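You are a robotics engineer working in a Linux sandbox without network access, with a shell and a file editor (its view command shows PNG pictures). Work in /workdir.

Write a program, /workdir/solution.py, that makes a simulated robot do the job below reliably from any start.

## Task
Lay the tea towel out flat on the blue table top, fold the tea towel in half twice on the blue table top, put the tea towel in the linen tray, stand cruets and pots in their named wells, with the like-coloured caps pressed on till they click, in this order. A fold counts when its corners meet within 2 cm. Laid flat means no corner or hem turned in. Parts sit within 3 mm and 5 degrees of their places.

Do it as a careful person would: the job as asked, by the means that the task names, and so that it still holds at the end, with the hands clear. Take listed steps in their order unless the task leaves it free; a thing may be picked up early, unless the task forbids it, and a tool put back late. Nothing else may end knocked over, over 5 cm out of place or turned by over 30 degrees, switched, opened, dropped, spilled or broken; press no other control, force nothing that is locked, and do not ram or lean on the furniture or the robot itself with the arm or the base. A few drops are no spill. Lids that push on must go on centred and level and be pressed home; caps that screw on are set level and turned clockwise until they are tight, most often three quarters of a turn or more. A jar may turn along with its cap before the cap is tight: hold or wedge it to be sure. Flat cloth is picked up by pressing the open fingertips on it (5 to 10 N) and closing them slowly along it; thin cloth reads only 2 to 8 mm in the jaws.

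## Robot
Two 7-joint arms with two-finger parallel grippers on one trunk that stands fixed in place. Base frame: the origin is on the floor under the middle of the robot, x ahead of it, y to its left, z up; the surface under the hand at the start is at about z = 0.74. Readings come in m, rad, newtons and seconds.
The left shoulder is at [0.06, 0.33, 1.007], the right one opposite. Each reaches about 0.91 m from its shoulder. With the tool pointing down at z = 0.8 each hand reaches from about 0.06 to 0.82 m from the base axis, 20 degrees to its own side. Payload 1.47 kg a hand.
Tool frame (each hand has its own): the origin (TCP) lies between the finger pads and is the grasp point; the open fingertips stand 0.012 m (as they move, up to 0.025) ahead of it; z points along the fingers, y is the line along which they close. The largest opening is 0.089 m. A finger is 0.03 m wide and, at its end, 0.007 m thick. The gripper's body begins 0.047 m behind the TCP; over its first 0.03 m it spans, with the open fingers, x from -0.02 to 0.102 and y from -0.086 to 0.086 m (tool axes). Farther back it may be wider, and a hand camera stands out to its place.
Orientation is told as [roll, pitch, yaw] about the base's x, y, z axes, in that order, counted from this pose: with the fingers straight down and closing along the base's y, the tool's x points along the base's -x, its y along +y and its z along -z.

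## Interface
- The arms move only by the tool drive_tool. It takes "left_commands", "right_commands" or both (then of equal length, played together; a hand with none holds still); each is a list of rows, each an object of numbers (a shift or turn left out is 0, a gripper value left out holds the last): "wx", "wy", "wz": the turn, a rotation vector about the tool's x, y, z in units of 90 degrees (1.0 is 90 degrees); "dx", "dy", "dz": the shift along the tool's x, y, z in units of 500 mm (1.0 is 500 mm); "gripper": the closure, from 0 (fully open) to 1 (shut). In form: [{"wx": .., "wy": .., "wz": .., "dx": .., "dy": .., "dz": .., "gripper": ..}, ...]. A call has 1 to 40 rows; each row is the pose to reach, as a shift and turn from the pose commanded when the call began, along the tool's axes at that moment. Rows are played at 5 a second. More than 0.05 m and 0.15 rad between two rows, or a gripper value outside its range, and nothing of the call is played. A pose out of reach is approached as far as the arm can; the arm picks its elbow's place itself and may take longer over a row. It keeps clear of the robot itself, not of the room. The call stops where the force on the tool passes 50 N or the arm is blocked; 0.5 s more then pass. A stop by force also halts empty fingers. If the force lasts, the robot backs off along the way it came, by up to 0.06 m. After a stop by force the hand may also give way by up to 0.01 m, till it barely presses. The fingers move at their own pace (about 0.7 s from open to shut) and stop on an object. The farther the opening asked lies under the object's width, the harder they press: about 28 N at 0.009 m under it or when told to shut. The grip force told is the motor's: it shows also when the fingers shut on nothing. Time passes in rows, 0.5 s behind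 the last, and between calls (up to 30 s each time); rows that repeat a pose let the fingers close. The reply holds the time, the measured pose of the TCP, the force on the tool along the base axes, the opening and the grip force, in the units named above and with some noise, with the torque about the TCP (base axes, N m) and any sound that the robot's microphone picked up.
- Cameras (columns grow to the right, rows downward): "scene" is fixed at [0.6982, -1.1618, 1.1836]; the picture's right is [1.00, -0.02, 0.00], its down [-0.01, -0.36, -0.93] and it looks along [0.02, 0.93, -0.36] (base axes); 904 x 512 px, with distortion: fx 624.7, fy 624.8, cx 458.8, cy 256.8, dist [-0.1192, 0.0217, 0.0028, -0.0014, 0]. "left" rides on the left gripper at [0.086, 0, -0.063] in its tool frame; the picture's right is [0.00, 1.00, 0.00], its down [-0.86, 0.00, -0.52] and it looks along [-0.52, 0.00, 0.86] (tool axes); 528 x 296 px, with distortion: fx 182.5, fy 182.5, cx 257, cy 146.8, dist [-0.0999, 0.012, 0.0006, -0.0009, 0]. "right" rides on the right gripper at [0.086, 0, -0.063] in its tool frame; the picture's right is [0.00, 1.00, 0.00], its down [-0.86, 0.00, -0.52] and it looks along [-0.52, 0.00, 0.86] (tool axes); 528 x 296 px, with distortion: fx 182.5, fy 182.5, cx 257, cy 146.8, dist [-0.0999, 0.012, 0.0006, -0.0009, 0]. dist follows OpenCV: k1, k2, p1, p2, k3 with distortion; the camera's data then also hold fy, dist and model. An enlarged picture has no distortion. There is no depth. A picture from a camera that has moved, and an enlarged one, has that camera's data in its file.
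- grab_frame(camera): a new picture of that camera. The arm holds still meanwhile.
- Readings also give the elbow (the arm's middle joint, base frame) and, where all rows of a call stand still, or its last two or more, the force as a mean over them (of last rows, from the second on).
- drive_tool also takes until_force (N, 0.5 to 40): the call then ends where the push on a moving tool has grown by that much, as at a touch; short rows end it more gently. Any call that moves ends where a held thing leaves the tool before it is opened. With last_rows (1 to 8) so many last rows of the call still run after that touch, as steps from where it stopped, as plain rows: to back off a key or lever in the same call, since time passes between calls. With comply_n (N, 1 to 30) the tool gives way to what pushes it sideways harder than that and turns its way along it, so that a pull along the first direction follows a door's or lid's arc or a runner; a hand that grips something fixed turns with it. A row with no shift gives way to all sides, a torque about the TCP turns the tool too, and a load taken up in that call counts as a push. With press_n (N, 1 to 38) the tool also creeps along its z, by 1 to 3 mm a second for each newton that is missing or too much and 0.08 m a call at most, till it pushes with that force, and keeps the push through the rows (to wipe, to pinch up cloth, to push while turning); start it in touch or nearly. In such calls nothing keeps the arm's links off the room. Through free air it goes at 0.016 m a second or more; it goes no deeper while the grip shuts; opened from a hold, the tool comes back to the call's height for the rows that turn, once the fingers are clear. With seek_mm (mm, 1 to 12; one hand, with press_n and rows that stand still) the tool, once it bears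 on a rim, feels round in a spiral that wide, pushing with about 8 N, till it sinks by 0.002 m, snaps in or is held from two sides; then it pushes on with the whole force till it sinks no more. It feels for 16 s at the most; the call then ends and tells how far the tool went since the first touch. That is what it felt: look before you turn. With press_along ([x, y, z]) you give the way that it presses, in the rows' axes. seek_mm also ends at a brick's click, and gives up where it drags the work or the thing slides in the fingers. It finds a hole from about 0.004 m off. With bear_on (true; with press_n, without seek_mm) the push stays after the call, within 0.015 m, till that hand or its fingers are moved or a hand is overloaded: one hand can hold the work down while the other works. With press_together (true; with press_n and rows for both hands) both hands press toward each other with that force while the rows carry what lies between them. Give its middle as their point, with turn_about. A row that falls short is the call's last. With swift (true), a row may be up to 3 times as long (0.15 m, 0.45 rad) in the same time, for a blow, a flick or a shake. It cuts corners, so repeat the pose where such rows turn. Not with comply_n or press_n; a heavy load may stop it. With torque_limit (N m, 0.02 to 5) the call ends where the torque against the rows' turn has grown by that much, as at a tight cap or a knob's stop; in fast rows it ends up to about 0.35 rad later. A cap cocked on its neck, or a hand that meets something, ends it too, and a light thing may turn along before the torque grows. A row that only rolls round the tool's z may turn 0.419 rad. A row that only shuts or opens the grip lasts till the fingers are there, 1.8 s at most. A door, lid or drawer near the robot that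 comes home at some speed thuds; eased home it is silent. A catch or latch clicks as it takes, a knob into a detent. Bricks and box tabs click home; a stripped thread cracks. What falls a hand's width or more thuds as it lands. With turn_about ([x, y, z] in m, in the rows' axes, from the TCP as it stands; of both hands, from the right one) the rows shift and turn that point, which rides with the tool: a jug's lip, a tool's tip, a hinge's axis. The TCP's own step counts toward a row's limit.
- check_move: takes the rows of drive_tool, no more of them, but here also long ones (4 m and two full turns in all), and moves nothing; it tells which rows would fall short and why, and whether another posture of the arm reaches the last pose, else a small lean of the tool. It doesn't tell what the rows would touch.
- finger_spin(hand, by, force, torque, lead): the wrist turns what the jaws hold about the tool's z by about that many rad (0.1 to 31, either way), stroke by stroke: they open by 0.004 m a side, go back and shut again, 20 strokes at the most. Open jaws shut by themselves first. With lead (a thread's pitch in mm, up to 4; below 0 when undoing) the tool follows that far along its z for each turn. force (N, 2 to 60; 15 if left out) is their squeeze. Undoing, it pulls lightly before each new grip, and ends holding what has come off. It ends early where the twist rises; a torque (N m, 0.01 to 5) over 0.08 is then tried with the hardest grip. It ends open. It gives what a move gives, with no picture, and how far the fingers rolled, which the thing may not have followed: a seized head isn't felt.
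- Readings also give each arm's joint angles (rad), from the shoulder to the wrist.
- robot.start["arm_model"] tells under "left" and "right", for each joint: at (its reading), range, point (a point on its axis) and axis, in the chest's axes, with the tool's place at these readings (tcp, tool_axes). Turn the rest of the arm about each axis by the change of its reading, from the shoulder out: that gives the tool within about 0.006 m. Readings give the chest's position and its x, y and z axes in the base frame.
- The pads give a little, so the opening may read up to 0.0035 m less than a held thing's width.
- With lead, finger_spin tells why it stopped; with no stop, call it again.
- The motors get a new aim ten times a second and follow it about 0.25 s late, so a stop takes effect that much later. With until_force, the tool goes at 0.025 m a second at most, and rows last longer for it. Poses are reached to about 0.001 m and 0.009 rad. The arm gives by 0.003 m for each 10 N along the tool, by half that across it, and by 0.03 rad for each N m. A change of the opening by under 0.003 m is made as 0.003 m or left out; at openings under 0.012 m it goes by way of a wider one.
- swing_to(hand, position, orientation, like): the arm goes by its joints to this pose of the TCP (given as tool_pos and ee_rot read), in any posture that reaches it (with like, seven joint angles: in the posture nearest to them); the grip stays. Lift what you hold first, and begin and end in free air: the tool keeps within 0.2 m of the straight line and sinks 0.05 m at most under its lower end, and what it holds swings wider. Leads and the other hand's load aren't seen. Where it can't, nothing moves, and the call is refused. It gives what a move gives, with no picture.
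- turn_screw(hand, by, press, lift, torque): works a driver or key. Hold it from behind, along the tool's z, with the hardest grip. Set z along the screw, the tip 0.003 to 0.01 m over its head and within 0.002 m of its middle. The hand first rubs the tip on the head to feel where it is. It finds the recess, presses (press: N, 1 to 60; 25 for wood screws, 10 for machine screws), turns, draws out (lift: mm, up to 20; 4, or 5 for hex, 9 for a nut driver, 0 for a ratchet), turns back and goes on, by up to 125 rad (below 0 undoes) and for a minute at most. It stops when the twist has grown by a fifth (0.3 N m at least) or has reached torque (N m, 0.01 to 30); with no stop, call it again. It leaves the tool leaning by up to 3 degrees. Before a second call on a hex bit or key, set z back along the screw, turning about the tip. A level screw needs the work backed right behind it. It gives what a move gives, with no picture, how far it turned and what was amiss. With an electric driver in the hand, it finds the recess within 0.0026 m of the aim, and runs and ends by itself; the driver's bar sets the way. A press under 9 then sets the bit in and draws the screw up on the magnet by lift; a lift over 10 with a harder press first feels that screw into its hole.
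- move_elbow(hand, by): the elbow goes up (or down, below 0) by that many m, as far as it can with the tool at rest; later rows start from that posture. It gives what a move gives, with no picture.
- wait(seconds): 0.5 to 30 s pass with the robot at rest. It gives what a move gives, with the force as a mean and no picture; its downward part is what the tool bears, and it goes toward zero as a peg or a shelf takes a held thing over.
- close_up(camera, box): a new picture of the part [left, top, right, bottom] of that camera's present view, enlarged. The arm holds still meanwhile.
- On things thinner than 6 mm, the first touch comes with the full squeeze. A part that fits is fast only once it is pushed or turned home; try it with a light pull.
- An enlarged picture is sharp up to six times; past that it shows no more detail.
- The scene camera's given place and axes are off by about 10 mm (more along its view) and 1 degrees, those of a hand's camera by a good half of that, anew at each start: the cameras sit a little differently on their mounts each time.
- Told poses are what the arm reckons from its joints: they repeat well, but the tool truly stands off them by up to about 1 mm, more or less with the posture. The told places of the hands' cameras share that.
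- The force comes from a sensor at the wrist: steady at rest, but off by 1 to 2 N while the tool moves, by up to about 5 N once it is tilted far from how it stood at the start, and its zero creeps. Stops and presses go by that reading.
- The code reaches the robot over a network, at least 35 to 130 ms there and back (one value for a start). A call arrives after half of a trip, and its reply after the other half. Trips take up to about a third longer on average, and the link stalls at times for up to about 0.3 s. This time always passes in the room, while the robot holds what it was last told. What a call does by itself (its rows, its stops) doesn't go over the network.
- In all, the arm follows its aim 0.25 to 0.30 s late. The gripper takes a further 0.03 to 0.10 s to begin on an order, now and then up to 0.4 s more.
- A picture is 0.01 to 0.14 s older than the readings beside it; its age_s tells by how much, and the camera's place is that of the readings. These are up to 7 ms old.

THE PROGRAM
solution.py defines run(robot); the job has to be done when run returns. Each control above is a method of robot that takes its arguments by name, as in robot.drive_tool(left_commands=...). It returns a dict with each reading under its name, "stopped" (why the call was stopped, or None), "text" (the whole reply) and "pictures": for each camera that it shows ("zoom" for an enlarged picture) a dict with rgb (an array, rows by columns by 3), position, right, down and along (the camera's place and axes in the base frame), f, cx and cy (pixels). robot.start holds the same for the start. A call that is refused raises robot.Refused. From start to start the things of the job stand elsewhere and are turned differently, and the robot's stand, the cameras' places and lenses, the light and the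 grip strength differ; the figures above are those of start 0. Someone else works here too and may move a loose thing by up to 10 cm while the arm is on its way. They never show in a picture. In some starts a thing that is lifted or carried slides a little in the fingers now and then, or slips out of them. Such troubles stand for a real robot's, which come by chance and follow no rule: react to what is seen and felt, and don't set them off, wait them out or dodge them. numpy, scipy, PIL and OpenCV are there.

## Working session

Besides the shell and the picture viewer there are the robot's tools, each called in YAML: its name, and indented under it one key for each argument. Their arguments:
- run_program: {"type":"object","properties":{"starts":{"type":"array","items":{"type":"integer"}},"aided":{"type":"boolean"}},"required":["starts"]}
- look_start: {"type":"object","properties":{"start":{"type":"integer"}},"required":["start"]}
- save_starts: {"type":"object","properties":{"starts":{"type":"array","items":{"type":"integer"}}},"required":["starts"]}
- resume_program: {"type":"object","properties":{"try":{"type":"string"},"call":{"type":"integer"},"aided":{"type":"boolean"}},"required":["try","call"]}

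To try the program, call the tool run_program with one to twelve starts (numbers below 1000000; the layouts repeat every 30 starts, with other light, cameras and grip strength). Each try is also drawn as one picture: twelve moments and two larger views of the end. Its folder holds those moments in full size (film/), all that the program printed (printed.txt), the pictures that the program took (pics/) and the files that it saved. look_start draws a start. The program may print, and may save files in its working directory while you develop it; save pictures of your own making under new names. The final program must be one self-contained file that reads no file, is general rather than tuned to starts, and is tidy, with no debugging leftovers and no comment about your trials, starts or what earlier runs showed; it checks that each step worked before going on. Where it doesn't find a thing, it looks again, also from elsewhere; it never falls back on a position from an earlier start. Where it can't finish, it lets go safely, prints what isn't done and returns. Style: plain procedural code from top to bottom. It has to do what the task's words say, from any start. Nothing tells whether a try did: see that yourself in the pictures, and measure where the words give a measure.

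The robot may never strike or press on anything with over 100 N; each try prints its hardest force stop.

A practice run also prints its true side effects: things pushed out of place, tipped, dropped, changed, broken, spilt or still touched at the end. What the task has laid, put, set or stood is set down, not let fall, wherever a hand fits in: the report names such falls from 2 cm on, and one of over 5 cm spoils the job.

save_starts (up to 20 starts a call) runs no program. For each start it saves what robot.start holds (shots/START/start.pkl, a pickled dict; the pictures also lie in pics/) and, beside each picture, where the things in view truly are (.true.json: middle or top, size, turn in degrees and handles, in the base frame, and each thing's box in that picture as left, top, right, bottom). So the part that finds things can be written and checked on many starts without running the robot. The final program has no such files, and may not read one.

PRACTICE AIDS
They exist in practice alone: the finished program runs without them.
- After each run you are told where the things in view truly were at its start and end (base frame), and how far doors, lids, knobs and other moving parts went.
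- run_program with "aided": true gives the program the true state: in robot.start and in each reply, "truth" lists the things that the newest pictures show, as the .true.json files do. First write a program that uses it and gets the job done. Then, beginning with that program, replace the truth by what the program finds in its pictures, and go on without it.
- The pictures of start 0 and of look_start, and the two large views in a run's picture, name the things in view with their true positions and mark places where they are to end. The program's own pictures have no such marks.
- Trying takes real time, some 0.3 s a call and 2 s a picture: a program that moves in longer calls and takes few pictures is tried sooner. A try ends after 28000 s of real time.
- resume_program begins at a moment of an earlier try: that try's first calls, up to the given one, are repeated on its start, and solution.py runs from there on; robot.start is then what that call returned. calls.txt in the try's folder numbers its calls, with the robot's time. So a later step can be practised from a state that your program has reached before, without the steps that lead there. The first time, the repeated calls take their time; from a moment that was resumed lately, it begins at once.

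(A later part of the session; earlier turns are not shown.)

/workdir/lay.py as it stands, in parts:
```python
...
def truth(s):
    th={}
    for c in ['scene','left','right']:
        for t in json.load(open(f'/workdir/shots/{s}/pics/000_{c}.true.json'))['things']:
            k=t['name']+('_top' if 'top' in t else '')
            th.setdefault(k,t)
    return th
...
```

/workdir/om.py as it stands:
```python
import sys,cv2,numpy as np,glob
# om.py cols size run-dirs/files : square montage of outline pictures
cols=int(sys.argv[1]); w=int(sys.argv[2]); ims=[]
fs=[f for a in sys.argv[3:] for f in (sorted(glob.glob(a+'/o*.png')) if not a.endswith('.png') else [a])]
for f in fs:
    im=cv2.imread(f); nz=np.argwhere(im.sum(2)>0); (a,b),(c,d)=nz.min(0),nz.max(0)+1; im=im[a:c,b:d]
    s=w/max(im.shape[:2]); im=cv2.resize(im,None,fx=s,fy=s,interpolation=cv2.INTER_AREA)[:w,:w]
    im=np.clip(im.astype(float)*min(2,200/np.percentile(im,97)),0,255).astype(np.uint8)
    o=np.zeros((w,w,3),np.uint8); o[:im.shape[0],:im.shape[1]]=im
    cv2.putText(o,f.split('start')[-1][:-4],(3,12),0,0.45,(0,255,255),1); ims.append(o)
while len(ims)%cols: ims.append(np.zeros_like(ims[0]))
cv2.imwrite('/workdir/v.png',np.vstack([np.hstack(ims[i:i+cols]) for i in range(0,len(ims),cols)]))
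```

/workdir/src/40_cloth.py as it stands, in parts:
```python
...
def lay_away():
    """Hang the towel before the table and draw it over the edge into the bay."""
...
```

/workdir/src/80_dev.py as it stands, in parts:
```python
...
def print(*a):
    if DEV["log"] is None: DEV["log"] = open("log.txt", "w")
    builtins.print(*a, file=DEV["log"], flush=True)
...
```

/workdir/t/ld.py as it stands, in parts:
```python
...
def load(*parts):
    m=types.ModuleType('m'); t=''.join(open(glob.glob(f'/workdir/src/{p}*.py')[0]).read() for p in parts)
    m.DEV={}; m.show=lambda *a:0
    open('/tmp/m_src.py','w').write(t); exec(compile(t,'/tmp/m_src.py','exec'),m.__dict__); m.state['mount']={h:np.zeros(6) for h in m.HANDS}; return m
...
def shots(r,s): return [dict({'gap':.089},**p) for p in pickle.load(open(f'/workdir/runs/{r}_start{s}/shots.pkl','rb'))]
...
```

View /workdir/v.png

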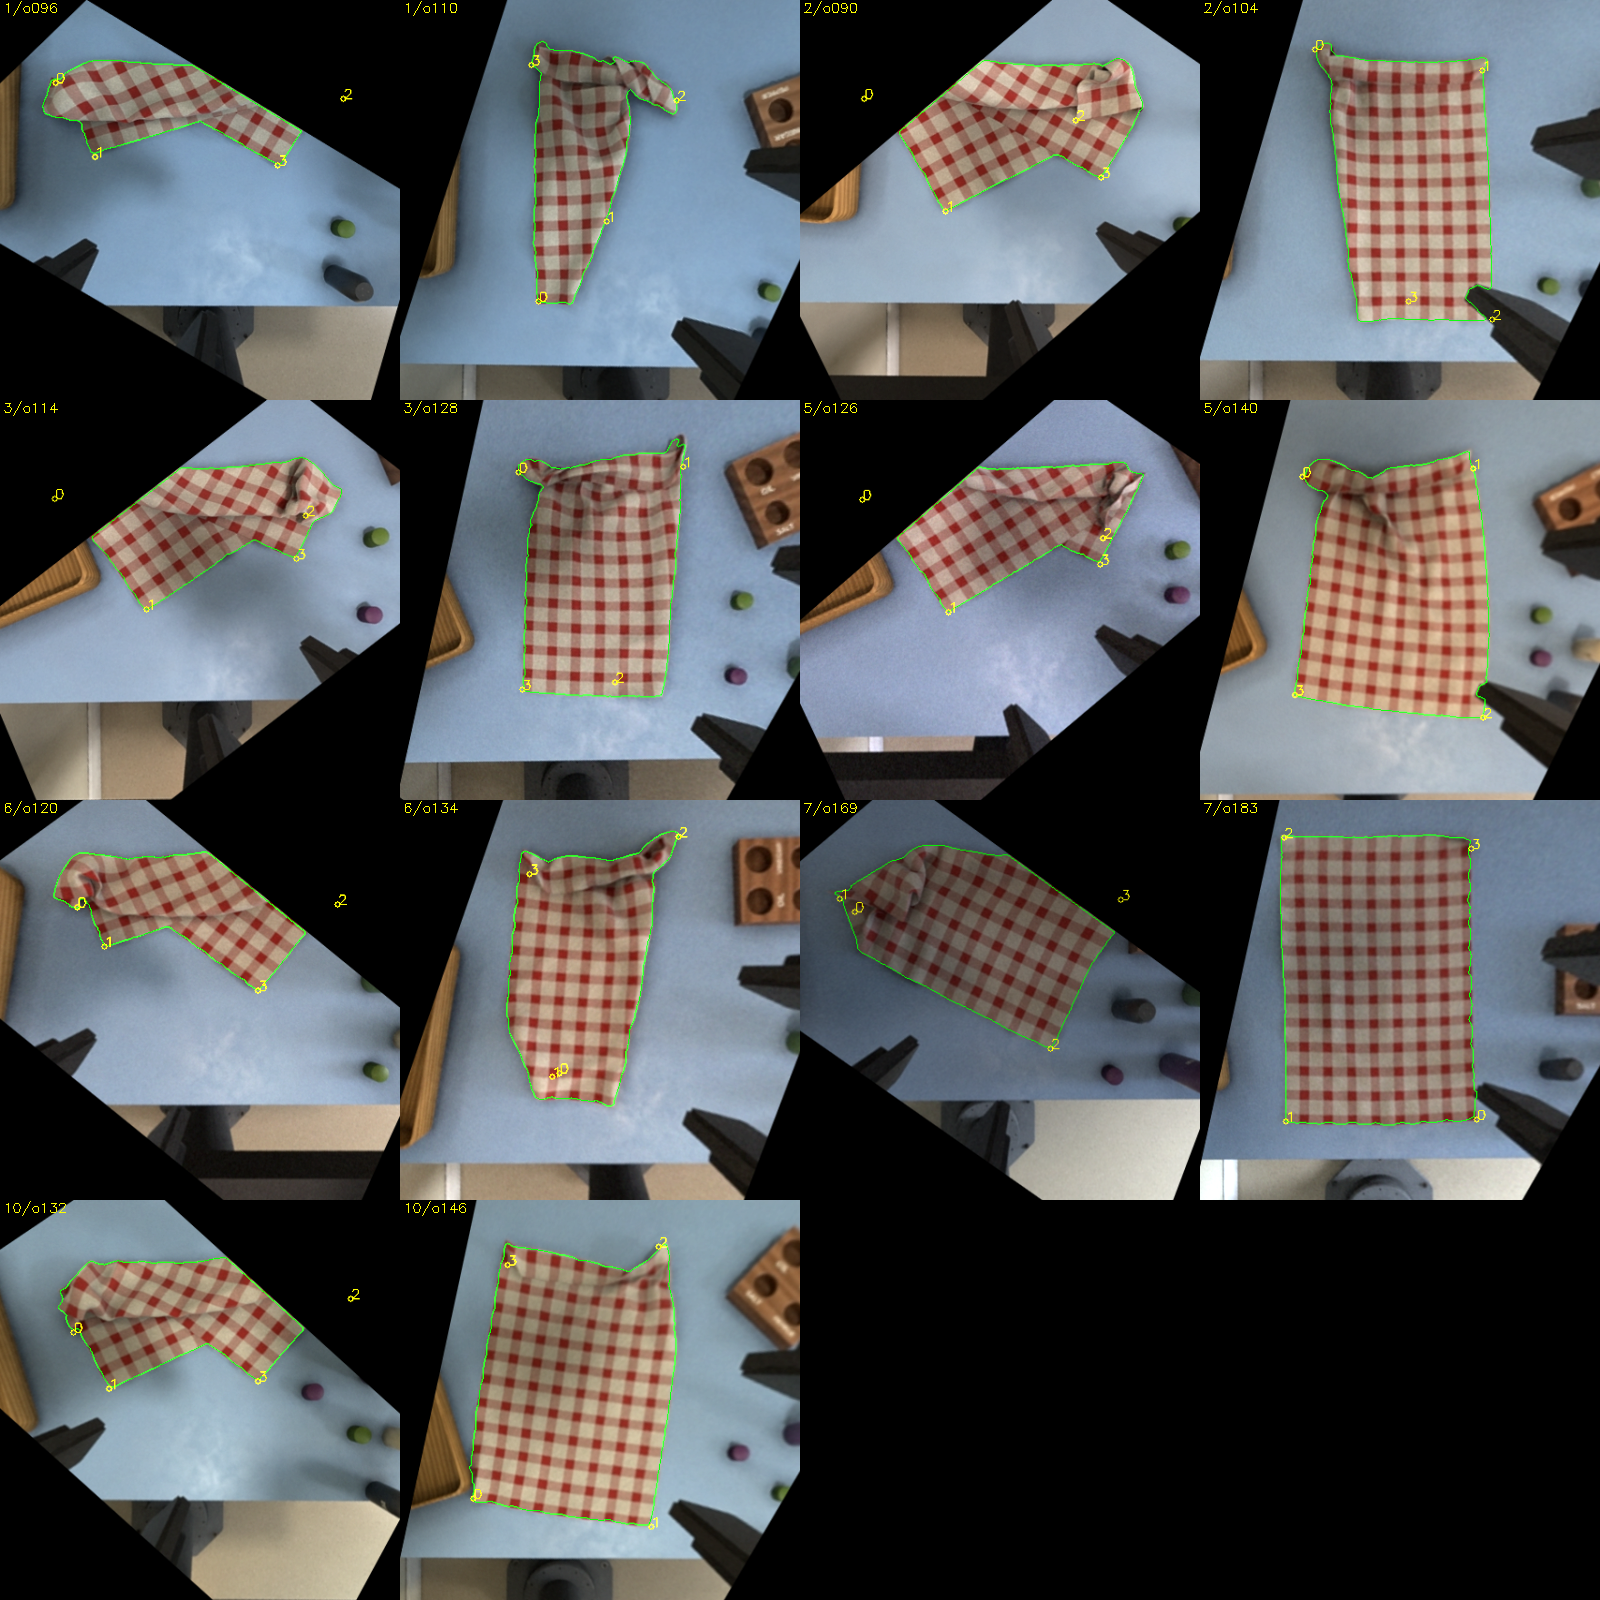

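```bash
cd /workdir && for s in 2 3; do echo "## $s"; awk '/STAGE flatten/{p=1} p' runs/023_start$s/log.txt | grep -v '^[0-9]* \(look\|fly\|rise\)' | sed -E 's/<[a-z_]+//; s/ t[0-9]+\/[0-9]+//; s/STOP stopped in row [0-9]+ \((.)[a-z]+ hand\): the force on the tool changed by as much as was asked/TOUCH\1/' | cut -c1-260 | head -48; done
```

```text
## 2
STAGE flatten (0.032, 0.014)
tip [ 0.453 -0.109] [0.24  0.971]
65 pinch R[459,-83,767] F[0,0,2] g48.8/1 C[[342,-42,1],[275,11,1],[89,-110,1],[179,-20,52]] o0.19
66 pinch R[460,-81,769] F[0,1,5] g10.4/1 C[[342,-42,1],[275,11,1],[85,-124,6],[179,-30,40]] o0.20
67 squeeze R[459,-82,770] F[0,0,1] g4.4/0 C[[342,-42,1],[275,11,1],[80,-122,4],[179,-35,35]] o0.20
68 set_gap R[459,-82,770] F[0,0,0] g2.0/28 C[[342,-42,1],[275,11,1],[79,-123,3],[179,-35,35]] o0.20
69 take_lowest_corner L[450,281,1174] F[0,0,0] g88.7/0 R[500,-99,1530] F[1,-3,1] g2.0/28 C[[204,-102,265],[178,-28,341],[119,-76,760],[220,-24,569]] o0.08
LOW [-0.012 -0.007  0.002] true [ 0.034 -0.031 -0.514]
80 take_lowest_corner L[542,-128,1024] F[0,-3,2] g88.7/0 C[[196,-125,266],[182,-58,340],[118,-75,761],[223,-34,568]] o0.08
81 squeeze L[542,-128,1024] F[0,-4,2] g4.1/0 C[[185,-123,268],[179,-57,340],[117,-74,762],[221,-29,569]] o0.08
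82 set_gap L[542,-128,1024] F[0,-4,2] g1.5/28 C[[186,-123,268],[179,-56,340],[117,-74,762],[219,-27,569]] o0.07
83 take_lowest_corner L[506,247,1214] F[0,0,0] g1.5/28 R[506,-248,1215] F[0,0,0] g2.0/28 C[[150,262,478],[187,117,204],[112,-185,462],[101,-129,260]] o0.14
84 pull_taut L[505,267,1214] F[0,-2,0] g1.5/28 R[505,-268,1216] F[0,2,0] g2.0/28 TOUCHl; the c C[[149,280,479],[152,102,221],[126,-195,462],[110,-125,281]] o0.13
span 0.5356270497111432
85 take_short_side L[658,254,875] F[0,-1,0] g1.5/28 R[656,-255,874] F[0,0,0] g2.0/28 C[[301,268,140],[129,119,1],[277,-182,119],[172,-134,1]] o0.38
86 take_short_side R[656,-121,805] F[0,0,0] g2.0/28 C[[301,268,141],[122,137,1],[257,-84,24],[176,-112,1]] o0.41
87 set_gap R[656,-120,805] F[0,0,0] g49.6/0 C[[301,268,141],[122,137,1],[268,-71,3],[176,-112,1]] o0.41
tip [0.481 0.14 ] [ 0.949 -0.316]
91 pinch R[494,136,767] F[0,1,3] g31.6/0 C[[301,268,141],[122,137,1],[267,-71,4],[176,-112,1]] o0.41
92 pinch R[496,136,767] F[1,0,5] g9.5/0 C[[301,268,141],[135,133,1],[267,-70,4],[176,-112,1]] o0.42
93 squeeze R[493,136,767] F[0,0,0] g2.7/5 C[[301,268,141],[135,132,1],[266,-69,4],[176,-113,1]] o0.43
94 set_gap R[494,136,767] F[0,0,0] g2.7/5 C[[301,268,141],[135,132,1],[266,-69,4],[176,-113,1]] o0.43
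95 take_short_side L[454,110,1284] F[0,-1,0] g1.5/28 R[456,-111,1286] F[0,0,0] g2.7/6 C[[108,110,551],[109,-109,522],[158,-89,77],[91,-16,129]] o0.10
96 pull_taut L[453,122,1284] F[0,-1,0] g1.5/27 R[455,-121,1286] F[0,0,0] g2.7/5 TOUCHl; the c C[[108,122,551],[108,-120,522],[161,-86,77],[100,9,129]] o0.10
span 0.23965782645760708
97 lay_away L[272,117,1144] F[0,-1,0] g1.5/28 R[271,-117,1144] F[0,0,0] g2.7/5 C[[-73,117,409],[-79,-117,379],[-39,-87,-68],[-92,4,-13]] o0.08
99 lay_away L[807,118,776] F[0,-1,1] g1.5/28 R[808,-119,776] F[0,-1,1] g2.7/6 C[[460,118,46],[466,-117,14],[43,-152,1],[72,-14,1]] o0.68
100 set_gap L[807,118,776] F[0,0,0] g49.6/0 R[808,-119,775] F[0,-1,0] g49.6/0 C[[456,99,51],[455,-135,3],[42,-152,1],[72,-14,1]] o0.67
102 rest R[370,-520,1120] F[0,0,0] g50.0/0 C[[488,141,1],[454,-135,3],[43,-152,1],[72,-14,1]] o0.70
LOOK flat [[488, 141], [454, -135], [43, -152], [72, -14]] 0.7
STAGE fold1 1
106 pinch L[445,-19,766] F[-2,46,15] g37.2/0 R[420,-150,766] F[-1,-44,8] g36.4/0 C[[488,141,1],[454,-135,3],[43,-153,1],[73,-16,1]] o0.70
TROUBLE the left hand did not get where it was sent
## 3
STAGE flatten (0.05, 0.028)
tip [ 0.429 -0.123] [0.392 0.92 ]
89 pinch R[440,-96,767] F[0,0,2] g50.0/0 C[[249,73,2],[152,97,1],[70,-112,2],[92,37,19]] o0.19
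90 pinch R[441,-96,769] F[0,0,6] g13.2/9 C[[250,73,1],[152,97,1],[61,-92,26],[80,22,19]] o0.18
91 squeeze R[440,-97,770] F[0,0,1] g11.6/27 C[[250,74,1],[152,97,1],[61,-92,27],[79,19,19]] o0.19
92 set_gap R[440,-97,770] F[0,0,1] g11.6/28 C[[250,74,1],[152,97,1],[61,-92,28],[79,19,19]] o0.19
93 take_lowest_corner L[449,280,1175] F[0,0,0] g88.8/0 R[502,-102,1530] F[0,0,-1] g11.2/26 C[[177,-90,275],[169,2,363],[112,-97,751],[102,-28,570]] o0.07
LOW [-0.013 -0.009  0.005] true [ 0.055 -0.029 -0.505]
104 take_lowest_corner L[562,-128,1036] F[0,0,-2] g88.8/0 C[[169,-99,275],[158,-31,359],[111,-97,751],[93,-32,570]] o0.08
105 squeeze L[562,-128,1036] F[0,0,-2] g4.8/0 C[[161,-99,276],[158,-31,359],[112,-97,751],[92,-33,570]] o0.08
106 set_gap L[562,-128,1036] F[0,0,-2] g2.0/28 C[[159,-99,276],[158,-31,359],[112,-97,751],[92,-33,570]] o0.07
107 take_lowest_corner L[553,221,1215] F[0,-1,-1] g2.0/28 R[554,-260,1216] F[0,0,-1] g11.2/26 C[[148,262,481],[149,104,210],[135,-275,444],[97,-136,268]] o0.15
108 pull_taut L[553,255,1215] F[0,-2,-1] g2.0/28 R[554,-294,1215] F[0,2,0] g10.4/25 TOUCHr; the  C[[149,293,482],[147,116,227],[101,-256,448],[139,-126,297]] o0.14
span 0.5491238905525967
109 take_short_side L[705,243,875] F[0,0,0] g2.0/28 R[704,-283,876] F[0,0,-1] g10.4/24 C[[301,282,142],[131,123,1],[251,-246,108],[194,-132,1]] o0.36
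110 take_short_side R[704,-140,806] F[0,0,0] g10.4/24 C[[301,282,143],[124,136,1],[271,-128,21],[205,-105,1]] o0.38
111 set_gap R[704,-140,806] F[0,0,0] g50.4/0 C[[301,282,142],[124,136,1],[274,-120,4],[205,-105,1]] o0.39
tip [0.531 0.119] [ 0.976 -0.219]
115 pinch R[559,113,767] F[0,0,-1] g50.4/0 C[[301,282,142],[124,136,1],[275,-120,4],[205,-105,1]] o0.38
116 pinch R[559,114,766] F[-1,0,5] g10.0/1 C[[301,282,143],[144,133,0],[275,-116,4],[205,-105,1]] o0.38
117 squeeze R[558,112,766] F[0,1,2] g4.0/0 C[[301,282,142],[147,130,0],[275,-116,4],[205,-105,1]] o0.38
118 set_gap R[558,112,766] F[0,0,0] g2.4/28 C[[301,282,142],[147,130,0],[275,-116,4],[205,-105,1]] o0.38
119 take_short_side L[499,93,1284] F[0,0,-1] g1.6/28 R[502,-132,1284] F[0,1,-1] g2.4/28 C[[108,114,555],[109,-115,512],[200,-57,121],[145,156,158]] o0.11
120 pull_taut L[498,93,1285] F[-1,-2,-1] g1.6/28 R[501,-133,1283] F[0,2,-1] g2.4/28 TOUCHr; the  C[[108,115,556],[108,-116,511],[201,-64,120],[127,159,160]] o0.12
span 0.22099673261144015
121 lay_away L[319,88,1144] F[0,0,-1] g1.6/28 R[319,-129,1146] F[0,0,-1] g2.4/28 C[[-69,108,412],[-81,-115,373],[11,-43,10],[-36,147,15]] o0.11
123 lay_away L[848,91,772] F[-2,1,-1] g1.6/28 R[848,-129,771] F[-1,0,2] g2.4/28 C[[452,115,47],[465,-113,8],[103,-23,1],[89,130,1]] o0.59
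124 set_gap L[848,91,772] F[-2,2,0] g49.6/0 R[848,-130,772] F[-1,0,3] g50.0/0 C[[453,114,38],[462,-134,4],[104,-24,1],[92,129,1]] o0.61
126 rest R[370,-520,1120] F[0,0,0] g50.0/0 C[[450,134,13],[460,-137,4],[104,-24,1],[92,129,1]] o0.62
LOOK flat [[450, 134], [460, -137], [104, -24], [92, 129]] 0.62
STAGE fold1 2
130 pinch L[524,93,768] F[0,0,0] g41.6/0 R[532,-25,766] F[0,0,0] g42.0/0 C[[450,134,13],[460,-137,4],[104,-24,1],[92,129,1]] o0.62
131 pinch L[525,92,766] F[-1,1,5] g10.4/1 R[533,-24,767] F[0,1,4] g10.0/0 C[[467,142,1],[453,-137,5],[121,-21,1],[107,130,1]] o0.61
132 squeeze L[524,93,767] F[0,0,0] g3.2/1 R[532,-25,767] F[0,0,0] g4.0/0 C[[467,143,1],[453,-137,5],[123,-22,1],[105,130,1]] o0.61
133 set_gap L[524,93,767] F[0,0,0] g2.4/28 R[532,-25,767] F[0,0,0] g2.0/28 C[[467,143,1],[453,-137,5],[124,-21,1],[105,130,1]] o0.61
134 fold_lengthwise L[521,93,895] F[0,0,0] g2.4/28 R[521,-25,895] F[0,0,-1] g2.0/28 C[[138,164,1],[167,-116,4],[37,-26,21],[114,131,115]] o0.28
137 fold_lengthwise L[524,60,777] F[-1,0,1] g2.4/27 R[537,-57,778] F[0,0,2] g2.0/28 C[[142,158,2],[168,-116,6],[43,-18,19],[106,97,10]] o0.27
139 set_gap L[524,60,777] F[0,0,0] g50.4/0 R[537,-57,777] F[0,0,-1] g50.0/0 C[[146,159,6],[169,-116,6],[41,-16,7],[95,96,8]] o0.28
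MISS1 [array([-49., -63.]), array([-128.,  100.])]
142 rest R[369,-520,1120] F[0,0,-1] g50.0/0 C[[145,159,1],[169,-116,6],[41,-16,8],[96,96,8]] o0.28
LOOK half [[145, 159], [169, -116], [41, -16], [96, 96]] 0.28
STAGE fold2 2
146 pinch R[285,-55,772] F[0,0,0] g45.2/0 C[[145,159,1],[169,-116,6],[41,-16,8],[96,96,8]] o0.28
147 pinch R[294,-54,753] F[0,0,0] g11.2/0 C[[145,159,1],[169,-116,6],[41,-16,8],[96,96,8]] o0.28
148 squeeze R[294,-55,757] F[0,0,-1] g4.4/0 C[[145,159,1],[169,-116,6],[41,-16,8],[96,96,8]] o0.28
149 set_gap R[294,-55,757] F[0,0,-1] g0.0/23 C[[145,159,1],[169,-116,6],[41,-16,8],[96,96,8]] o0.28
TROUBLE a side corner was missed
```

```bash
cd /workdir && for s in 1 2 4 6 9 12 8; do echo "## $s"; tail -4 runs/023_start$s/log.txt | cut -c1-420; done; grep -n "STOP" runs/023_start5/log.txt | grep -v "as much" | cut -c1-300
```

```text
## 1
STAGE fold1 1
111 fly t181/1146 L[458,251,905] F[0,0,0] g49.6/0 R[458,-49,905] F[0,0,0] g50.0/0 C[[73,101,1],[204,-11,1],[404,-126,1],[463,113,2]] o0.36
112 pinch<fold_lengthwise t183/1152 L[477,238,851] F[7,42,-4] g35.2/0 R[482,106,849] F[-6,-42,4] g36.6/0 !!left hand out of reach,approached as far as the arm can: row 6 (row 6: the arm would meet the other arm; short by 0.01 m and 0.0 rad) !!right hand out of reach,approached as far as the arm can: row 6 (row 6: the arm would meet the other arm; short by 0.035 m and 0.0 rad) C[[73,101,1],[204,-11,1],[404,-126,1],[46
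TROUBLE the left hand did not get where it was sent
## 2
STAGE fold1 1
105 fly t185/862 L[406,150,904] F[0,0,0] g49.6/0 R[405,-149,906] F[0,0,0] g49.6/0 C[[488,141,1],[454,-135,3],[43,-152,1],[72,-14,1]] o0.70
106 pinch<fold_lengthwise t187/869 L[445,-19,766] F[-2,46,15] g37.2/0 R[420,-150,766] F[-1,-44,8] g36.4/0 C[[488,141,1],[454,-135,3],[43,-153,1],[73,-16,1]] o0.70
TROUBLE the left hand did not get where it was sent
## 4
81 squeeze<pinch t135/755 R[575,128,766] F[0,0,2] g2.8/6 C[[299,284,146],[195,88,1],[315,-120,62],[156,-79,6]] o0.33
82 set_gap<pinch t141/796 R[575,128,766] F[0,0,2] g2.8/6 C[[299,284,146],[195,88,1],[315,-120,61],[156,-79,6]] o0.33
83 take_short_side t146/849 L[456,103,1285] F[4,-16,1] g2.0/28 R[453,-100,1286] F[-4,16,-2] g4.3/28 C[[105,105,559],[68,-82,503],[101,-112,78],[78,173,144]] o0.07
TROUBLE the right hand did not get where it was sent
## 6
STAGE fold1 1
135 fly t233/1225 L[360,210,906] F[-1,1,0] g49.7/0 E[10,397,1293] J[41,-26,-19,151,-10,54,30] R[360,-89,906] F[0,0,0] g49.9/0 C[[119,67,1],[114,79,6],[510,-129,13],[448,117,2]] o0.56
136 pinch<fold_lengthwise t235/1230 L[418,162,853] F[-4,32,1] g37.3/0 R[414,52,852] F[4,-31,-1] g42.1/0 !!right hand out of reach,approached as far as the arm can: row 5 (row 5: the arm would meet the other arm; short by 0.01 m and 0.017 rad) C[[119,67,1],[114,79,6],[510,-129,13],[448,117,2]] o0.56
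TROUBLE the left hand did not get where it was sent
## 9
146 fly<see_towel t221/884 L[502,-105,993] F[0,0,-1] g49.7/0 C[[246,46,33],[149,97,1],[301,-289,123],[168,-140,7]] o0.39
tip [ 0.579 -0.244] [0.985 0.171]
148 pinch<pinch_tip t224/904 L[553,-165,914] F[0,0,-1] g49.7/0 !!left hand out of reach,approached as far as the arm can: row 11 (row 11: the arm is stretched; short by 0.007 m and 0.07 rad) C[[246,46,33],[149,97,1],[301,-289,123],[168,-140,7]] o0.39
TROUBLE the left hand did not get where it was sent
## 12
143 fly<see_towel t234/1050 L[463,-172,992] F[0,0,-1] g50.4/0 C[[253,84,12],[167,93,3],[300,-287,145],[142,-151,3]] o0.44
tip [ 0.508 -0.323] [0.966 0.259]
145 pinch<pinch_tip t237/1072 L[488,-223,931] F[0,0,0] g50.4/0 !!left hand out of reach,approached as far as the arm can: row 10 (row 10: the arm is stretched; short by 0.01 m and 0.122 rad) C[[253,84,12],[167,93,3],[300,-287,145],[142,-151,3]] o0.44
TROUBLE the left hand did not get where it was sent
## 8
147 squeeze<pinch t233/1066 L[545,-69,766] F[1,0,2] g2.7/5 C[[262,166,1],[162,95,1],[293,-295,103],[208,-165,0]] o0.36
148 set_gap<pinch t239/1102 L[545,-69,766] F[1,0,2] g2.7/6 C[[262,166,1],[162,95,1],[293,-295,103],[207,-165,0]] o0.36
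149 take_short_side t242/1139 L[437,121,1051] F[0,0,0] g0.8/0 R[563,-74,1052] F[0,0,0] g2.3/23 STOP stopped in row 10 (left hand): the held thing left the tool; the commanded pose is now the C[[259,71,1],[149,-13,1],[262,-201,280],[178,-161,117]] o0.19
TROUBLE stopped in row 10 (left hand): the held thing left the tool; the commanded pose is now the measured one
131:159 pinch<fold_crosswise t290/1268 R[343,-150,765] F[-14,-7,34] g45.5/15 STOP stopped in row 4 (right hand): the force on the tool passed its limit at 76 N (the reading C[[257,182,1],[276,-119,3],[228,-125,4],[219,188,5]] o0.37
132:160 squeeze<pinch t291/1270 R[344,-153,768] F[0,0,0] g4.0/0 STOP stopped in row 2 (right hand): the held thing left the tool; the commanded pose is now the C[[257,182,1],[276,-119,3],[228,-125,4],[219,188,5]] o0.37
```

```bash
cd /workdir && python3 - <<'EOF'
from lay import truth
import pickle,numpy as np
print(truth(2)['tea towel'])
for s in (1,2,3,5,6,7,10):
    sh=pickle.load(open(f'runs/023_start{s}/shots.pkl','rb'))
    for p in sh:
        if p.get('tag')=='flat':
            t=[t for t in p['truth'] if t['name']=='tea towel'][0]; print(s,{k:v for k,v in t.items() if k not in('name','box')})
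EOF
```

```text
{'name': 'tea towel', 'centre': [0.581, -0.034, 0.762], 'corners': [[0.447, 0.006, 0.754], [0.455, -0.114, 0.741], [0.709, -0.04, 0.75], [0.716, 0.011, 0.745]], 'top_z': 0.8, 'own_corners': [[0.698, -0.042, 0.741], [0.631, 0.011, 0.741], [0.455, -0.114, 0.741], [0.541, -0.016, 0.796]], 'lies_open': 0.19, 'box': [294, 256, 419, 326]}
1 {'centre': [0.73, 0.122, 0.749], 'corners': [[0.48, 0.201, 0.741], [0.485, 0.142, 0.755], [0.811, -0.026, 0.741], [0.891, 0.203, 0.756]], 'top_z': 0.778, 'own_corners': [[0.48, 0.201, 0.741], [0.611, 0.089, 0.741], [0.811, -0.026, 0.741], [0.87, 0.213, 0.742]], 'lies_open': 0.36}
2 {'centre': [0.633, -0.005, 0.744], 'corners': [[0.402, 0.066, 0.756], [0.399, -0.152, 0.741], [0.831, -0.136, 0.743], [0.844, 0.141, 0.741]], 'top_z': 0.775, 'own_corners': [[0.844, 0.141, 0.741], [0.81, -0.135, 0.743], [0.399, -0.152, 0.741], [0.428, -0.014, 0.741]], 'lies_open': 0.7}
3 {'centre': [0.709, -0.035, 0.746], 'corners': [[0.496, 0.109, 0.741], [0.486, -0.117, 0.741], [0.89, -0.151, 0.758], [0.854, 0.114, 0.753]], 'top_z': 0.782, 'own_corners': [[0.854, 0.114, 0.753], [0.864, -0.157, 0.744], [0.508, -0.044, 0.741], [0.496, 0.109, 0.741]], 'lies_open': 0.62}
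5 {'centre': [0.592, -0.042, 0.744], 'corners': [[0.356, -0.187, 0.745], [0.793, -0.166, 0.752], [0.776, 0.095, 0.741], [0.394, 0.124, 0.741]], 'top_z': 0.768, 'own_corners': [[0.753, 0.111, 0.741], [0.767, -0.171, 0.743], [0.356, -0.187, 0.745], [0.394, 0.124, 0.741]], 'lies_open': 0.8}
6 {'centre': [0.614, 0.078, 0.746], 'corners': [[0.382, 0.038, 0.741], [0.82, -0.069, 0.753], [0.786, 0.188, 0.753], [0.394, 0.163, 0.755]], 'top_z': 0.775, 'own_corners': [[0.429, 0.127, 0.741], [0.424, 0.139, 0.746], [0.82, -0.069, 0.753], [0.758, 0.177, 0.742]], 'lies_open': 0.56}
7 {'centre': [0.727, 0.036, 0.741], 'corners': [[0.492, 0.189, 0.743], [0.494, -0.126, 0.742], [0.952, -0.118, 0.746], [0.959, 0.192, 0.75]], 'top_z': 0.757, 'own_corners': [[0.494, -0.126, 0.742], [0.492, 0.189, 0.743], [0.959, 0.192, 0.75], [0.941, -0.117, 0.755]], 'lies_open': 0.98}
10 {'centre': [0.682, -0.024, 0.743], 'corners': [[0.435, -0.145, 0.741], [0.896, -0.156, 0.758], [0.89, 0.093, 0.765], [0.481, 0.15, 0.741]], 'top_z': 0.789, 'own_corners': [[0.481, 0.15, 0.741], [0.435, -0.145, 0.741], [0.896, -0.156, 0.758], [0.867, 0.093, 0.744]], 'lies_open': 0.87}
```

```bash
cd /workdir && python3 - <<'EOF'
import cv2,numpy as np
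for f in ('2/o104','7/o183','3/o128','5/o140'):
    s,n=f.split('/'); im=cv2.imread(f'runs/023_start{s}/{n}.png'); print(im.shape)
ims=[cv2.resize(cv2.imread(f'runs/023_start{f.split("/")[0]}/{f.split("/")[1]}.png'),None,fx=1.7,fy=1.7,interpolation=cv2.INTER_CUBIC)[:,100:650] for f in ('2/o104','7/o183','3/o128')]
cv2.imwrite('v.png',np.clip(np.hstack(ims)*1.2,0,255))
EOF
```

```text
(440, 440, 3)
(440, 440, 3)
(440, 440, 3)
(440, 440, 3)[ WARN:0@0.144] global loadsave.cpp:1063 imwrite_ Unsupported depth image for selected encoder is fallbacked to CV_8U.
```

View /workdir/v.png

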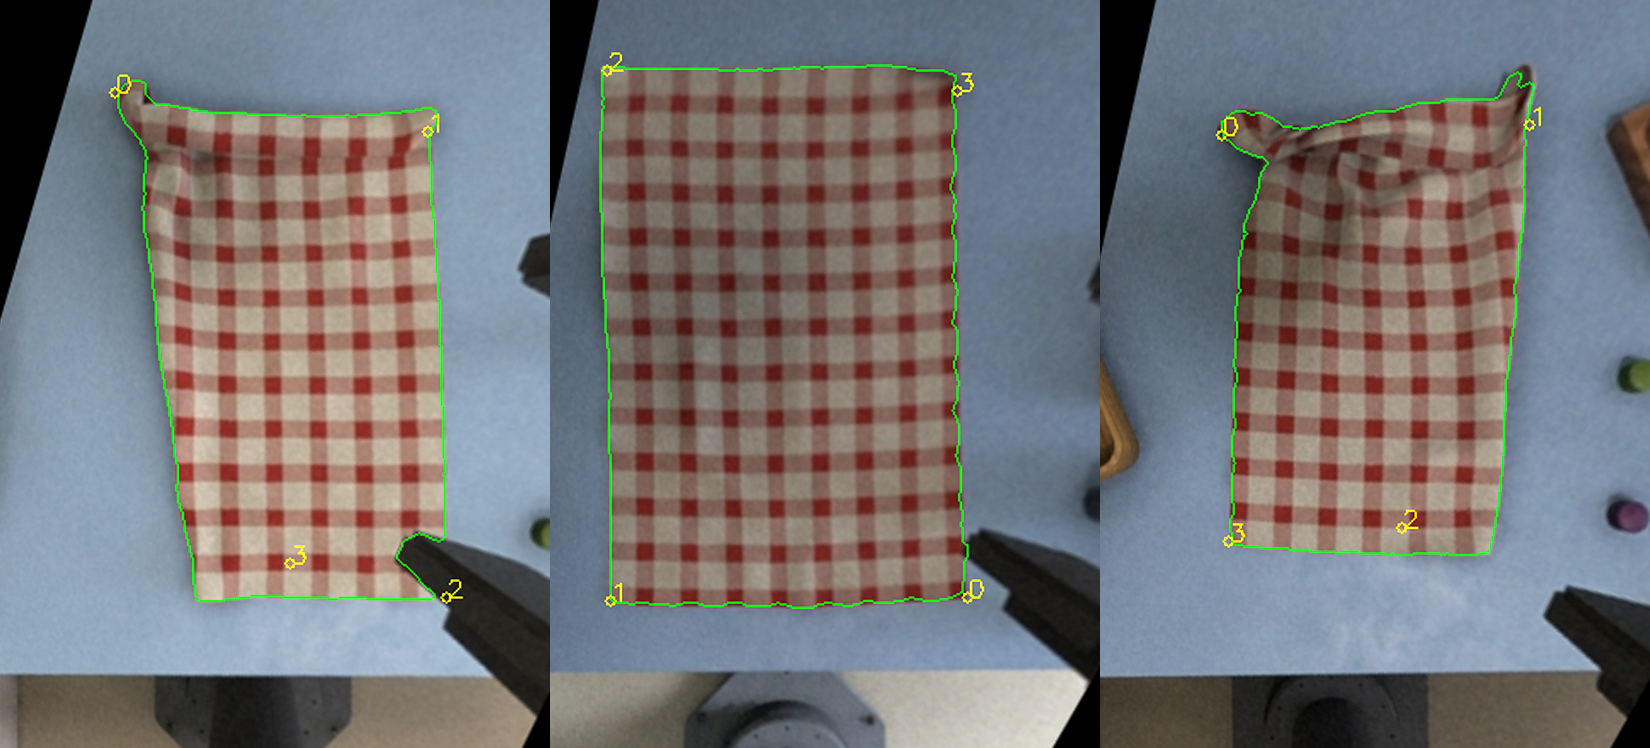

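```bash
cd /workdir && for s in 7 5 10; do echo "## $s"; awk '/ take_short_side.*L\[/{n++} n>=2' runs/023_start$s/log.txt | grep -v '^[0-9]* \(look\|fly\|rise\|rest\)' | sed -E 's/<[a-z_]+//; s/ t[0-9]+\/[0-9]+//; s/STOP stopped in row [0-9]+ \((.)[a-z]+ hand\): the force on the tool changed by as much as was asked/TOUCH\1/' | cut -c1-230 | head -22; done; python3 om.py 3 520 runs/023_start7/o199.png runs/023_start5/o156.png runs/023_start10/o162.png
```

```text
## 7
165 take_short_side L[749,121,804] F[0,0,0] g2.4/28 C[[281,182,1],[302,204,28],[62,-131,1],[301,-243,110]] o0.58
166 set_gap L[748,121,804] F[0,0,0] g50.0/0 C[[281,183,1],[302,206,28],[62,-131,1],[301,-243,110]] o0.58
tip [ 0.517 -0.132] [0.932 0.361]
170 pinch L[536,-125,767] F[0,0,0] g40.0/0 C[[281,183,1],[301,206,28],[62,-131,1],[300,-243,110]] o0.58
171 pinch L[537,-126,766] F[0,0,5] g9.6/1 C[[282,182,1],[301,203,27],[77,-126,0],[300,-243,110]] o0.58
172 squeeze L[536,-126,767] F[0,-1,2] g4.0/1 C[[281,181,1],[301,202,27],[79,-124,1],[300,-243,110]] o0.58
173 set_gap L[536,-126,767] F[0,0,1] g1.6/28 C[[281,180,1],[301,201,27],[81,-123,1],[300,-243,110]] o0.58
174 take_short_side L[544,115,1282] F[0,0,0] g1.6/28 R[545,-114,1284] F[1,0,0] g1.2/28 C[[46,-111,68],[107,170,67],[98,103,514],[97,-110,520]] o0.09
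175 pull_taut L[544,135,1281] F[0,-2,0] g1.6/28 R[545,-133,1284] F[1,1,0] g1.2/28 TOUCHr; the  C[[58,-108,64],[141,174,65],[96,123,514],[96,-129,519]] o0.06
span 0.2606448174827983
176 lay_away L[367,126,1145] F[0,-1,0] g1.6/28 R[367,-128,1145] F[0,0,0] g1.2/28 C[[-71,-145,-74],[-59,153,-81],[-88,118,374],[-89,-128,380]] o0.09
178 lay_away L[892,136,767] F[0,0,1] g1.6/28 R[894,-130,771] F[0,0,5] g1.2/28 C[[33,-126,2],[39,190,3],[458,126,8],[459,-124,14]] o0.92
179 set_gap L[893,136,770] F[0,-1,4] g49.6/0 R[894,-130,771] F[1,-1,1] g49.6/0 C[[42,-126,2],[40,189,3],[509,191,10],[457,-104,3]] o0.97
LOOK flat [[42, -126], [40, 189], [507, 192], [489, -117]] 0.98
STAGE fold1 1
185 pinch L[505,160,767] F[0,0,0] g41.6/0 R[507,-98,767] F[0,0,0] g41.6/0 C[[42,-126,1],[40,189,2],[507,192,10],[489,-117,15]] o0.98
186 pinch L[506,146,766] F[0,1,6] g9.2/0 R[508,-84,767] F[0,-2,5] g10.0/0 C[[43,-95,0],[42,158,0],[507,192,10],[489,-117,15]] o0.94
187 squeeze L[505,145,768] F[0,-3,0] g3.6/2 R[507,-83,768] F[0,2,0] g3.2/3 C[[42,-99,1],[40,161,1],[506,192,10],[489,-117,15]] o0.94
188 set_gap L[505,145,768] F[0,-3,0] g2.4/28 R[506,-83,768] F[0,3,0] g3.2/3 C[[42,-98,1],[40,160,1],[506,192,10],[489,-117,15]] o0.94
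189 fold_lengthwise L[567,144,895] F[0,-3,0] g2.4/28 R[567,-82,894] F[0,2,0] g2.4/28 C[[103,-92,116],[103,153,116],[266,189,10],[244,-118,15]] o0.46
192 fold_lengthwise L[702,149,777] F[-1,-3,0] g2.4/28 R[686,-78,778] F[0,2,1] g2.4/28 C[[215,-74,2],[238,164,10],[278,189,1],[247,-117,16]] o0.44
194 set_gap L[702,151,777] F[0,0,0] g49.6/0 R[686,-78,778] F[0,0,0] g50.4/0 C[[214,-92,6],[233,180,5],[276,189,7],[247,-118,15]] o0.44
## 5
131 take_short_side L[408,60,1286] F[1,-3,0] g2.0/28 R[411,-160,1285] F[0,2,0] g2.5/4 C[[116,111,559],[100,-116,506],[156,-79,72],[7,150,141]] o0.12
132 pull_taut L[407,61,1287] F[0,0,0] g2.0/28 R[411,-161,1286] F[0,0,0] g2.5/4 TOUCHl; the c C[[114,112,560],[100,-117,507],[155,-76,73],[47,180,147]] o0.12
span 0.22081998029152117
133 lay_away L[176,57,1144] F[0,0,0] g2.0/28 R[175,-158,1144] F[0,0,0] g2.5/4 C[[-116,107,416],[-136,-114,365],[-92,-77,-70],[-135,173,4]] o0.11
135 lay_away L[764,59,776] F[0,0,2] g2.0/28 R[766,-158,775] F[0,0,0] g2.5/4 C[[468,111,53],[460,-117,1],[46,-138,5],[83,174,1]] o0.76
136 set_gap L[763,60,776] F[0,0,0] g49.5/0 R[765,-158,776] F[0,0,0] g49.5/0 C[[467,105,52],[455,-110,3],[46,-137,5],[84,174,1]] o0.76
LOOK flat [[443, 161], [457, -121], [46, -137], [84, 174]] 0.8
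STAGE fold1 2
142 pinch L[418,104,767] F[1,0,0] g41.5/0 R[384,-172,767] F[0,0,0] g41.5/0 C[[443,161,1],[457,-121,3],[45,-137,2],[84,174,1]] o0.80
143 pinch L[418,103,766] F[0,0,4] g10.0/0 R[385,-172,767] F[0,-1,5] g10.5/1 C[[440,162,1],[444,-133,3],[62,-139,1],[98,172,1]] o0.77
144 squeeze L[417,104,767] F[0,0,0] g2.7/4 R[384,-172,768] F[0,0,0] g3.2/2 C[[440,162,1],[443,-134,3],[56,-138,1],[95,174,1]] o0.77
145 set_gap L[417,104,767] F[0,0,0] g2.7/4 R[384,-172,768] F[0,0,0] g2.5/28 C[[440,162,1],[443,-134,3],[56,-138,1],[95,174,1]] o0.77
146 fold_lengthwise L[520,105,895] F[0,0,0] g2.7/4 R[520,-174,896] F[0,0,0] g2.5/28 C[[254,182,1],[273,-118,3],[200,-142,116],[208,174,116]] o0.36
149 fold_lengthwise L[539,120,777] F[0,0,0] g2.7/3 R[557,-158,778] F[0,0,0] g2.5/28 C[[257,182,1],[276,-119,3],[231,-124,5],[216,188,9]] o0.37
151 set_gap L[539,120,777] F[0,0,0] g50.5/0 R[556,-158,778] F[0,0,0] g49.5/0 C[[257,182,1],[276,-119,3],[228,-125,4],[219,188,5]] o0.37
MISS1 [array([-38.,   6.]), array([-48.,  -6.])]
LOOK half [[257, 182], [276, -119], [228, -125], [219, 188]] 0.37
STAGE fold2 1
158 pinch R[338,-156,771] F[0,0,0] g44.5/0 C[[257,182,1],[276,-119,3],[228,-125,4],[219,188,5]] o0.37
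159 pinch R[343,-150,765] F[-14,-7,34] g45.5/15 STOP stopped in row 4 (right hand): the force on the tool passed its limit at 76 N (the reading C[[257,182,1],[276,-119,3],[228,-125,4],[219,188,5]] o0.37
160 squeeze R[344,-153,768] F[0,0,0] g4.0/0 STOP stopped in row 2 (right hand): the held thing left the tool; the commanded pose is now the C[[257,182,1],[276,-119,3],[228,-125,4],[219,188,5]] o0.37
161 set_gap R[344,-153,768] F[0,0,0] g0.0/22 C[[257,182,1],[276,-119,3],[228,-125,4],[219,188,5]] o0.37
## 10
128 take_short_side L[703,60,806] F[0,0,0] g1.9/28 C[[299,137,77],[157,95,1],[301,-292,123],[170,-143,1]] o0.38
129 set_gap L[703,60,805] F[0,1,0] g49.6/0 C[[266,156,60],[157,95,1],[301,-292,123],[170,-143,1]] o0.38
tip [ 0.579 -0.206] [0.99  0.141]
133 pinch L[598,-194,771] F[0,1,0] g39.7/0 C[[247,153,1],[157,95,1],[301,-292,123],[170,-143,1]] o0.38
134 pinch L[600,-196,770] F[0,2,5] g9.9/0 C[[248,153,1],[157,95,1],[301,-292,124],[183,-143,1]] o0.39
135 squeeze L[598,-196,770] F[1,0,2] g3.2/2 C[[249,153,1],[157,95,1],[301,-292,123],[185,-144,1]] o0.39
136 set_gap L[598,-196,770] F[1,0,2] g2.6/28 C[[249,153,1],[157,95,1],[301,-292,123],[186,-144,1]] o0.39
137 take_short_side L[497,54,1283] F[0,1,-1] g2.6/28 R[501,-171,1285] F[0,0,0] g1.6/27 C[[196,118,106],[34,-139,110],[120,-111,537],[108,114,509]] o0.10
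138 pull_taut L[497,62,1284] F[0,0,-1] g2.6/28 R[501,-180,1285] F[0,1,0] g1.9/28 TOUCHr; the  C[[153,146,102],[53,-146,109],[118,-119,539],[108,121,509]] o0.08
span 0.2354003741538841
139 lay_away L[320,56,1144] F[0,0,0] g2.6/28 R[318,-174,1144] F[0,0,0] g1.6/28 C[[-20,126,-47],[-114,-164,-26],[-66,-114,394],[-79,122,368]] o0.12
141 lay_away L[848,60,770] F[0,1,0] g2.6/28 R[851,-177,774] F[0,0,2] g1.6/28 C[[77,210,1],[22,-84,1],[469,-117,35],[467,124,11]] o0.85
142 set_gap L[848,59,774] F[1,1,3] g49.6/0 R[851,-177,773] F[0,0,0] g49.9/0 C[[77,210,1],[31,-85,1],[466,-96,49],[469,143,8]] o0.86
LOOK flat [[77, 210], [31, -85], [492, -96], [463, 153]] 0.87
STAGE fold1 2
148 pinch L[504,127,766] F[0,0,0] g41.6/0 R[464,-132,767] F[0,0,0] g41.6/0 C[[87,214,9],[31,-85,1],[492,-97,18],[463,153,4]] o0.87
149 pinch L[504,127,767] F[-1,0,5] g12.5/4 R[464,-131,767] F[0,0,4] g9.9/0 C[[99,210,10],[45,-87,1],[483,-109,11],[451,153,4]] o0.84
150 squeeze L[503,127,768] F[0,0,0] g9.6/18 R[463,-131,768] F[0,0,0] g3.2/2 C[[99,210,11],[41,-86,1],[483,-108,11],[450,154,4]] o0.84
151 set_gap L[503,127,768] F[0,0,0] g9.6/18 R[463,-131,768] F[0,0,0] g2.6/27 C[[99,210,11],[42,-86,1],[483,-108,11],[450,154,4]] o0.84
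152 fold_lengthwise L[521,129,895] F[0,1,0] g9.6/18 R[521,-133,895] F[0,0,0] g2.6/28 C[[118,214,137],[112,-91,115],[244,-98,1],[175,185,3]] o0.43
155 fold_lengthwise L[557,104,777] F[0,1,0] g9.6/18 R[619,-150,777] F[0,0,1] g2.6/28 C[[154,188,18],[200,-106,4],[257,-96,2],[170,188,3]] o0.43
157 set_gap L[557,105,777] F[0,0,0] g49.6/0 R[619,-149,777] F[0,0,1] g49.6/0 C[[129,186,5],[202,-110,4],[258,-95,1],[170,190,3]] o0.43
```

View /workdir/v.png

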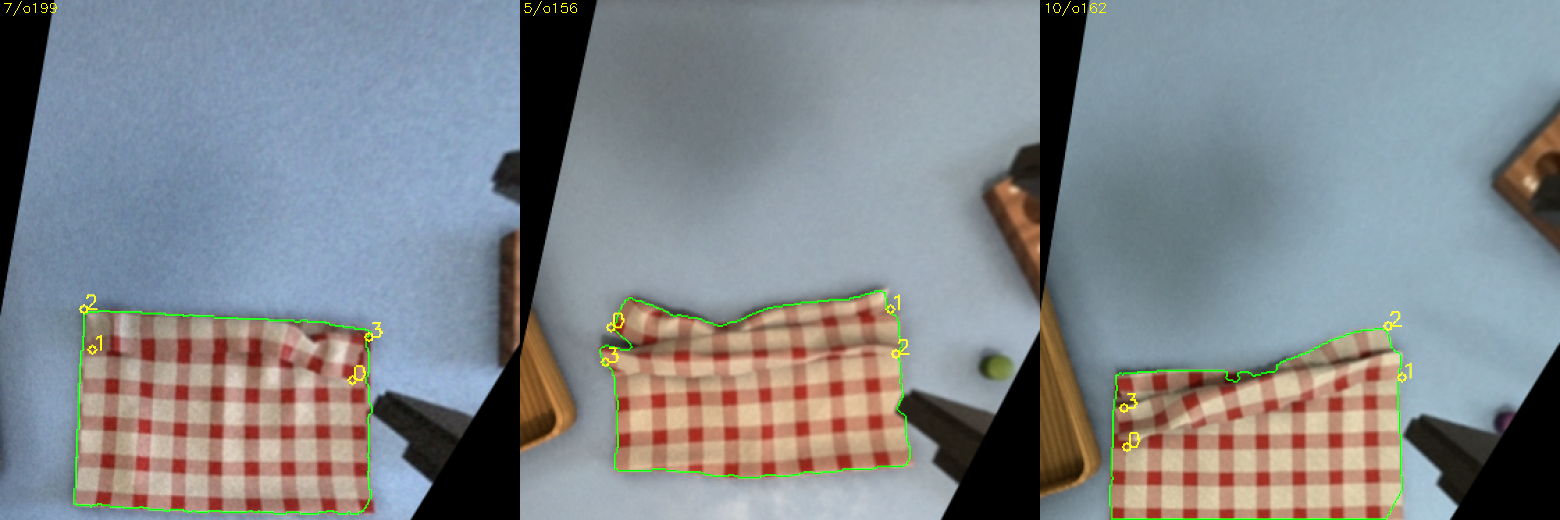

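```bash
cd /workdir
grep -n "^CAL" runs/023_start7/log.txt; sed -n 178,186p runs/023_start7/calls.txt | cut -c1-150; python3 - <<'EOF'
import pickle,numpy as np,cv2
sh=pickle.load(open('/workdir/runs/023_start7/shots.pkl','rb'))
ims=[]
for p in sh:
    if p.get('tag') in('flat','mid','half'): print(p['tag'],p['hand'],p['blue'],p['table'])
    if p.get('tag')=='mid': ims.append(p['rgb'][...,::-1])
cv2.imwrite('/workdir/v.png',cv2.resize(np.hstack(ims),None,fx=1.4,fy=1.4))
s=pickle.load(open('/workdir/shots/7/start.pkl','rb'))['pictures']['scene']; print({k:v for k,v in s.items() if k!='rgb'})
EOF
```

```text
15:CAL 24 [2, 1, 0, 0, 0, 0, 0, 1, 0, 1, 2, 1, 0, 0, 0, 9, 1, 0, 1, 0, 1, 6, 1, 2] [ -6.   2. -14.  -5. -11.  -7.   4.   1.   4.  -9.   5. -15.]
178 295.9 s drive_tool
179 297.5 s drive_tool
180 299.3 s drive_tool
181 303.4 s swing_to
182 306.4 s drive_tool
183 306.4 s close_up
184 309.6 s drive_tool
185 311.5 s drive_tool
186 314.1 s drive_tool
flat left [-0.13704538  0.14695549  4.4631763 ] (array([ 0.427, -0.496]), array([1.117, 0.594]))
mid left [-0.13704538  0.14695549  4.4631763 ] (array([ 0.427, -0.496]), array([1.117, 0.594]))
mid right [-0.08834791  0.10854912  4.3357124 ] (array([ 0.427, -0.496]), array([1.117, 0.594]))
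half left [-0.13704538  0.14695549  4.4631763 ] (array([ 0.427, -0.496]), array([1.117, 0.594]))
{'position': array([-0.0139, -0.8207,  1.2166]), 'right': array([ 0.7008, -0.7133,  0.    ]), 'down': array([-0.2418, -0.2375, -0.9408]), 'along': array([ 0.6711,  0.6593, -0.3389]), 'f': 633.8, 'cx': 458.8, 'cy': 256.8, 'fy': 633.9, 'dist': array([-0.1192,  0.0217,  0.0028, -0.0014,  0.    ]), 'model': 'radial', 'age_s': 0.119}
```

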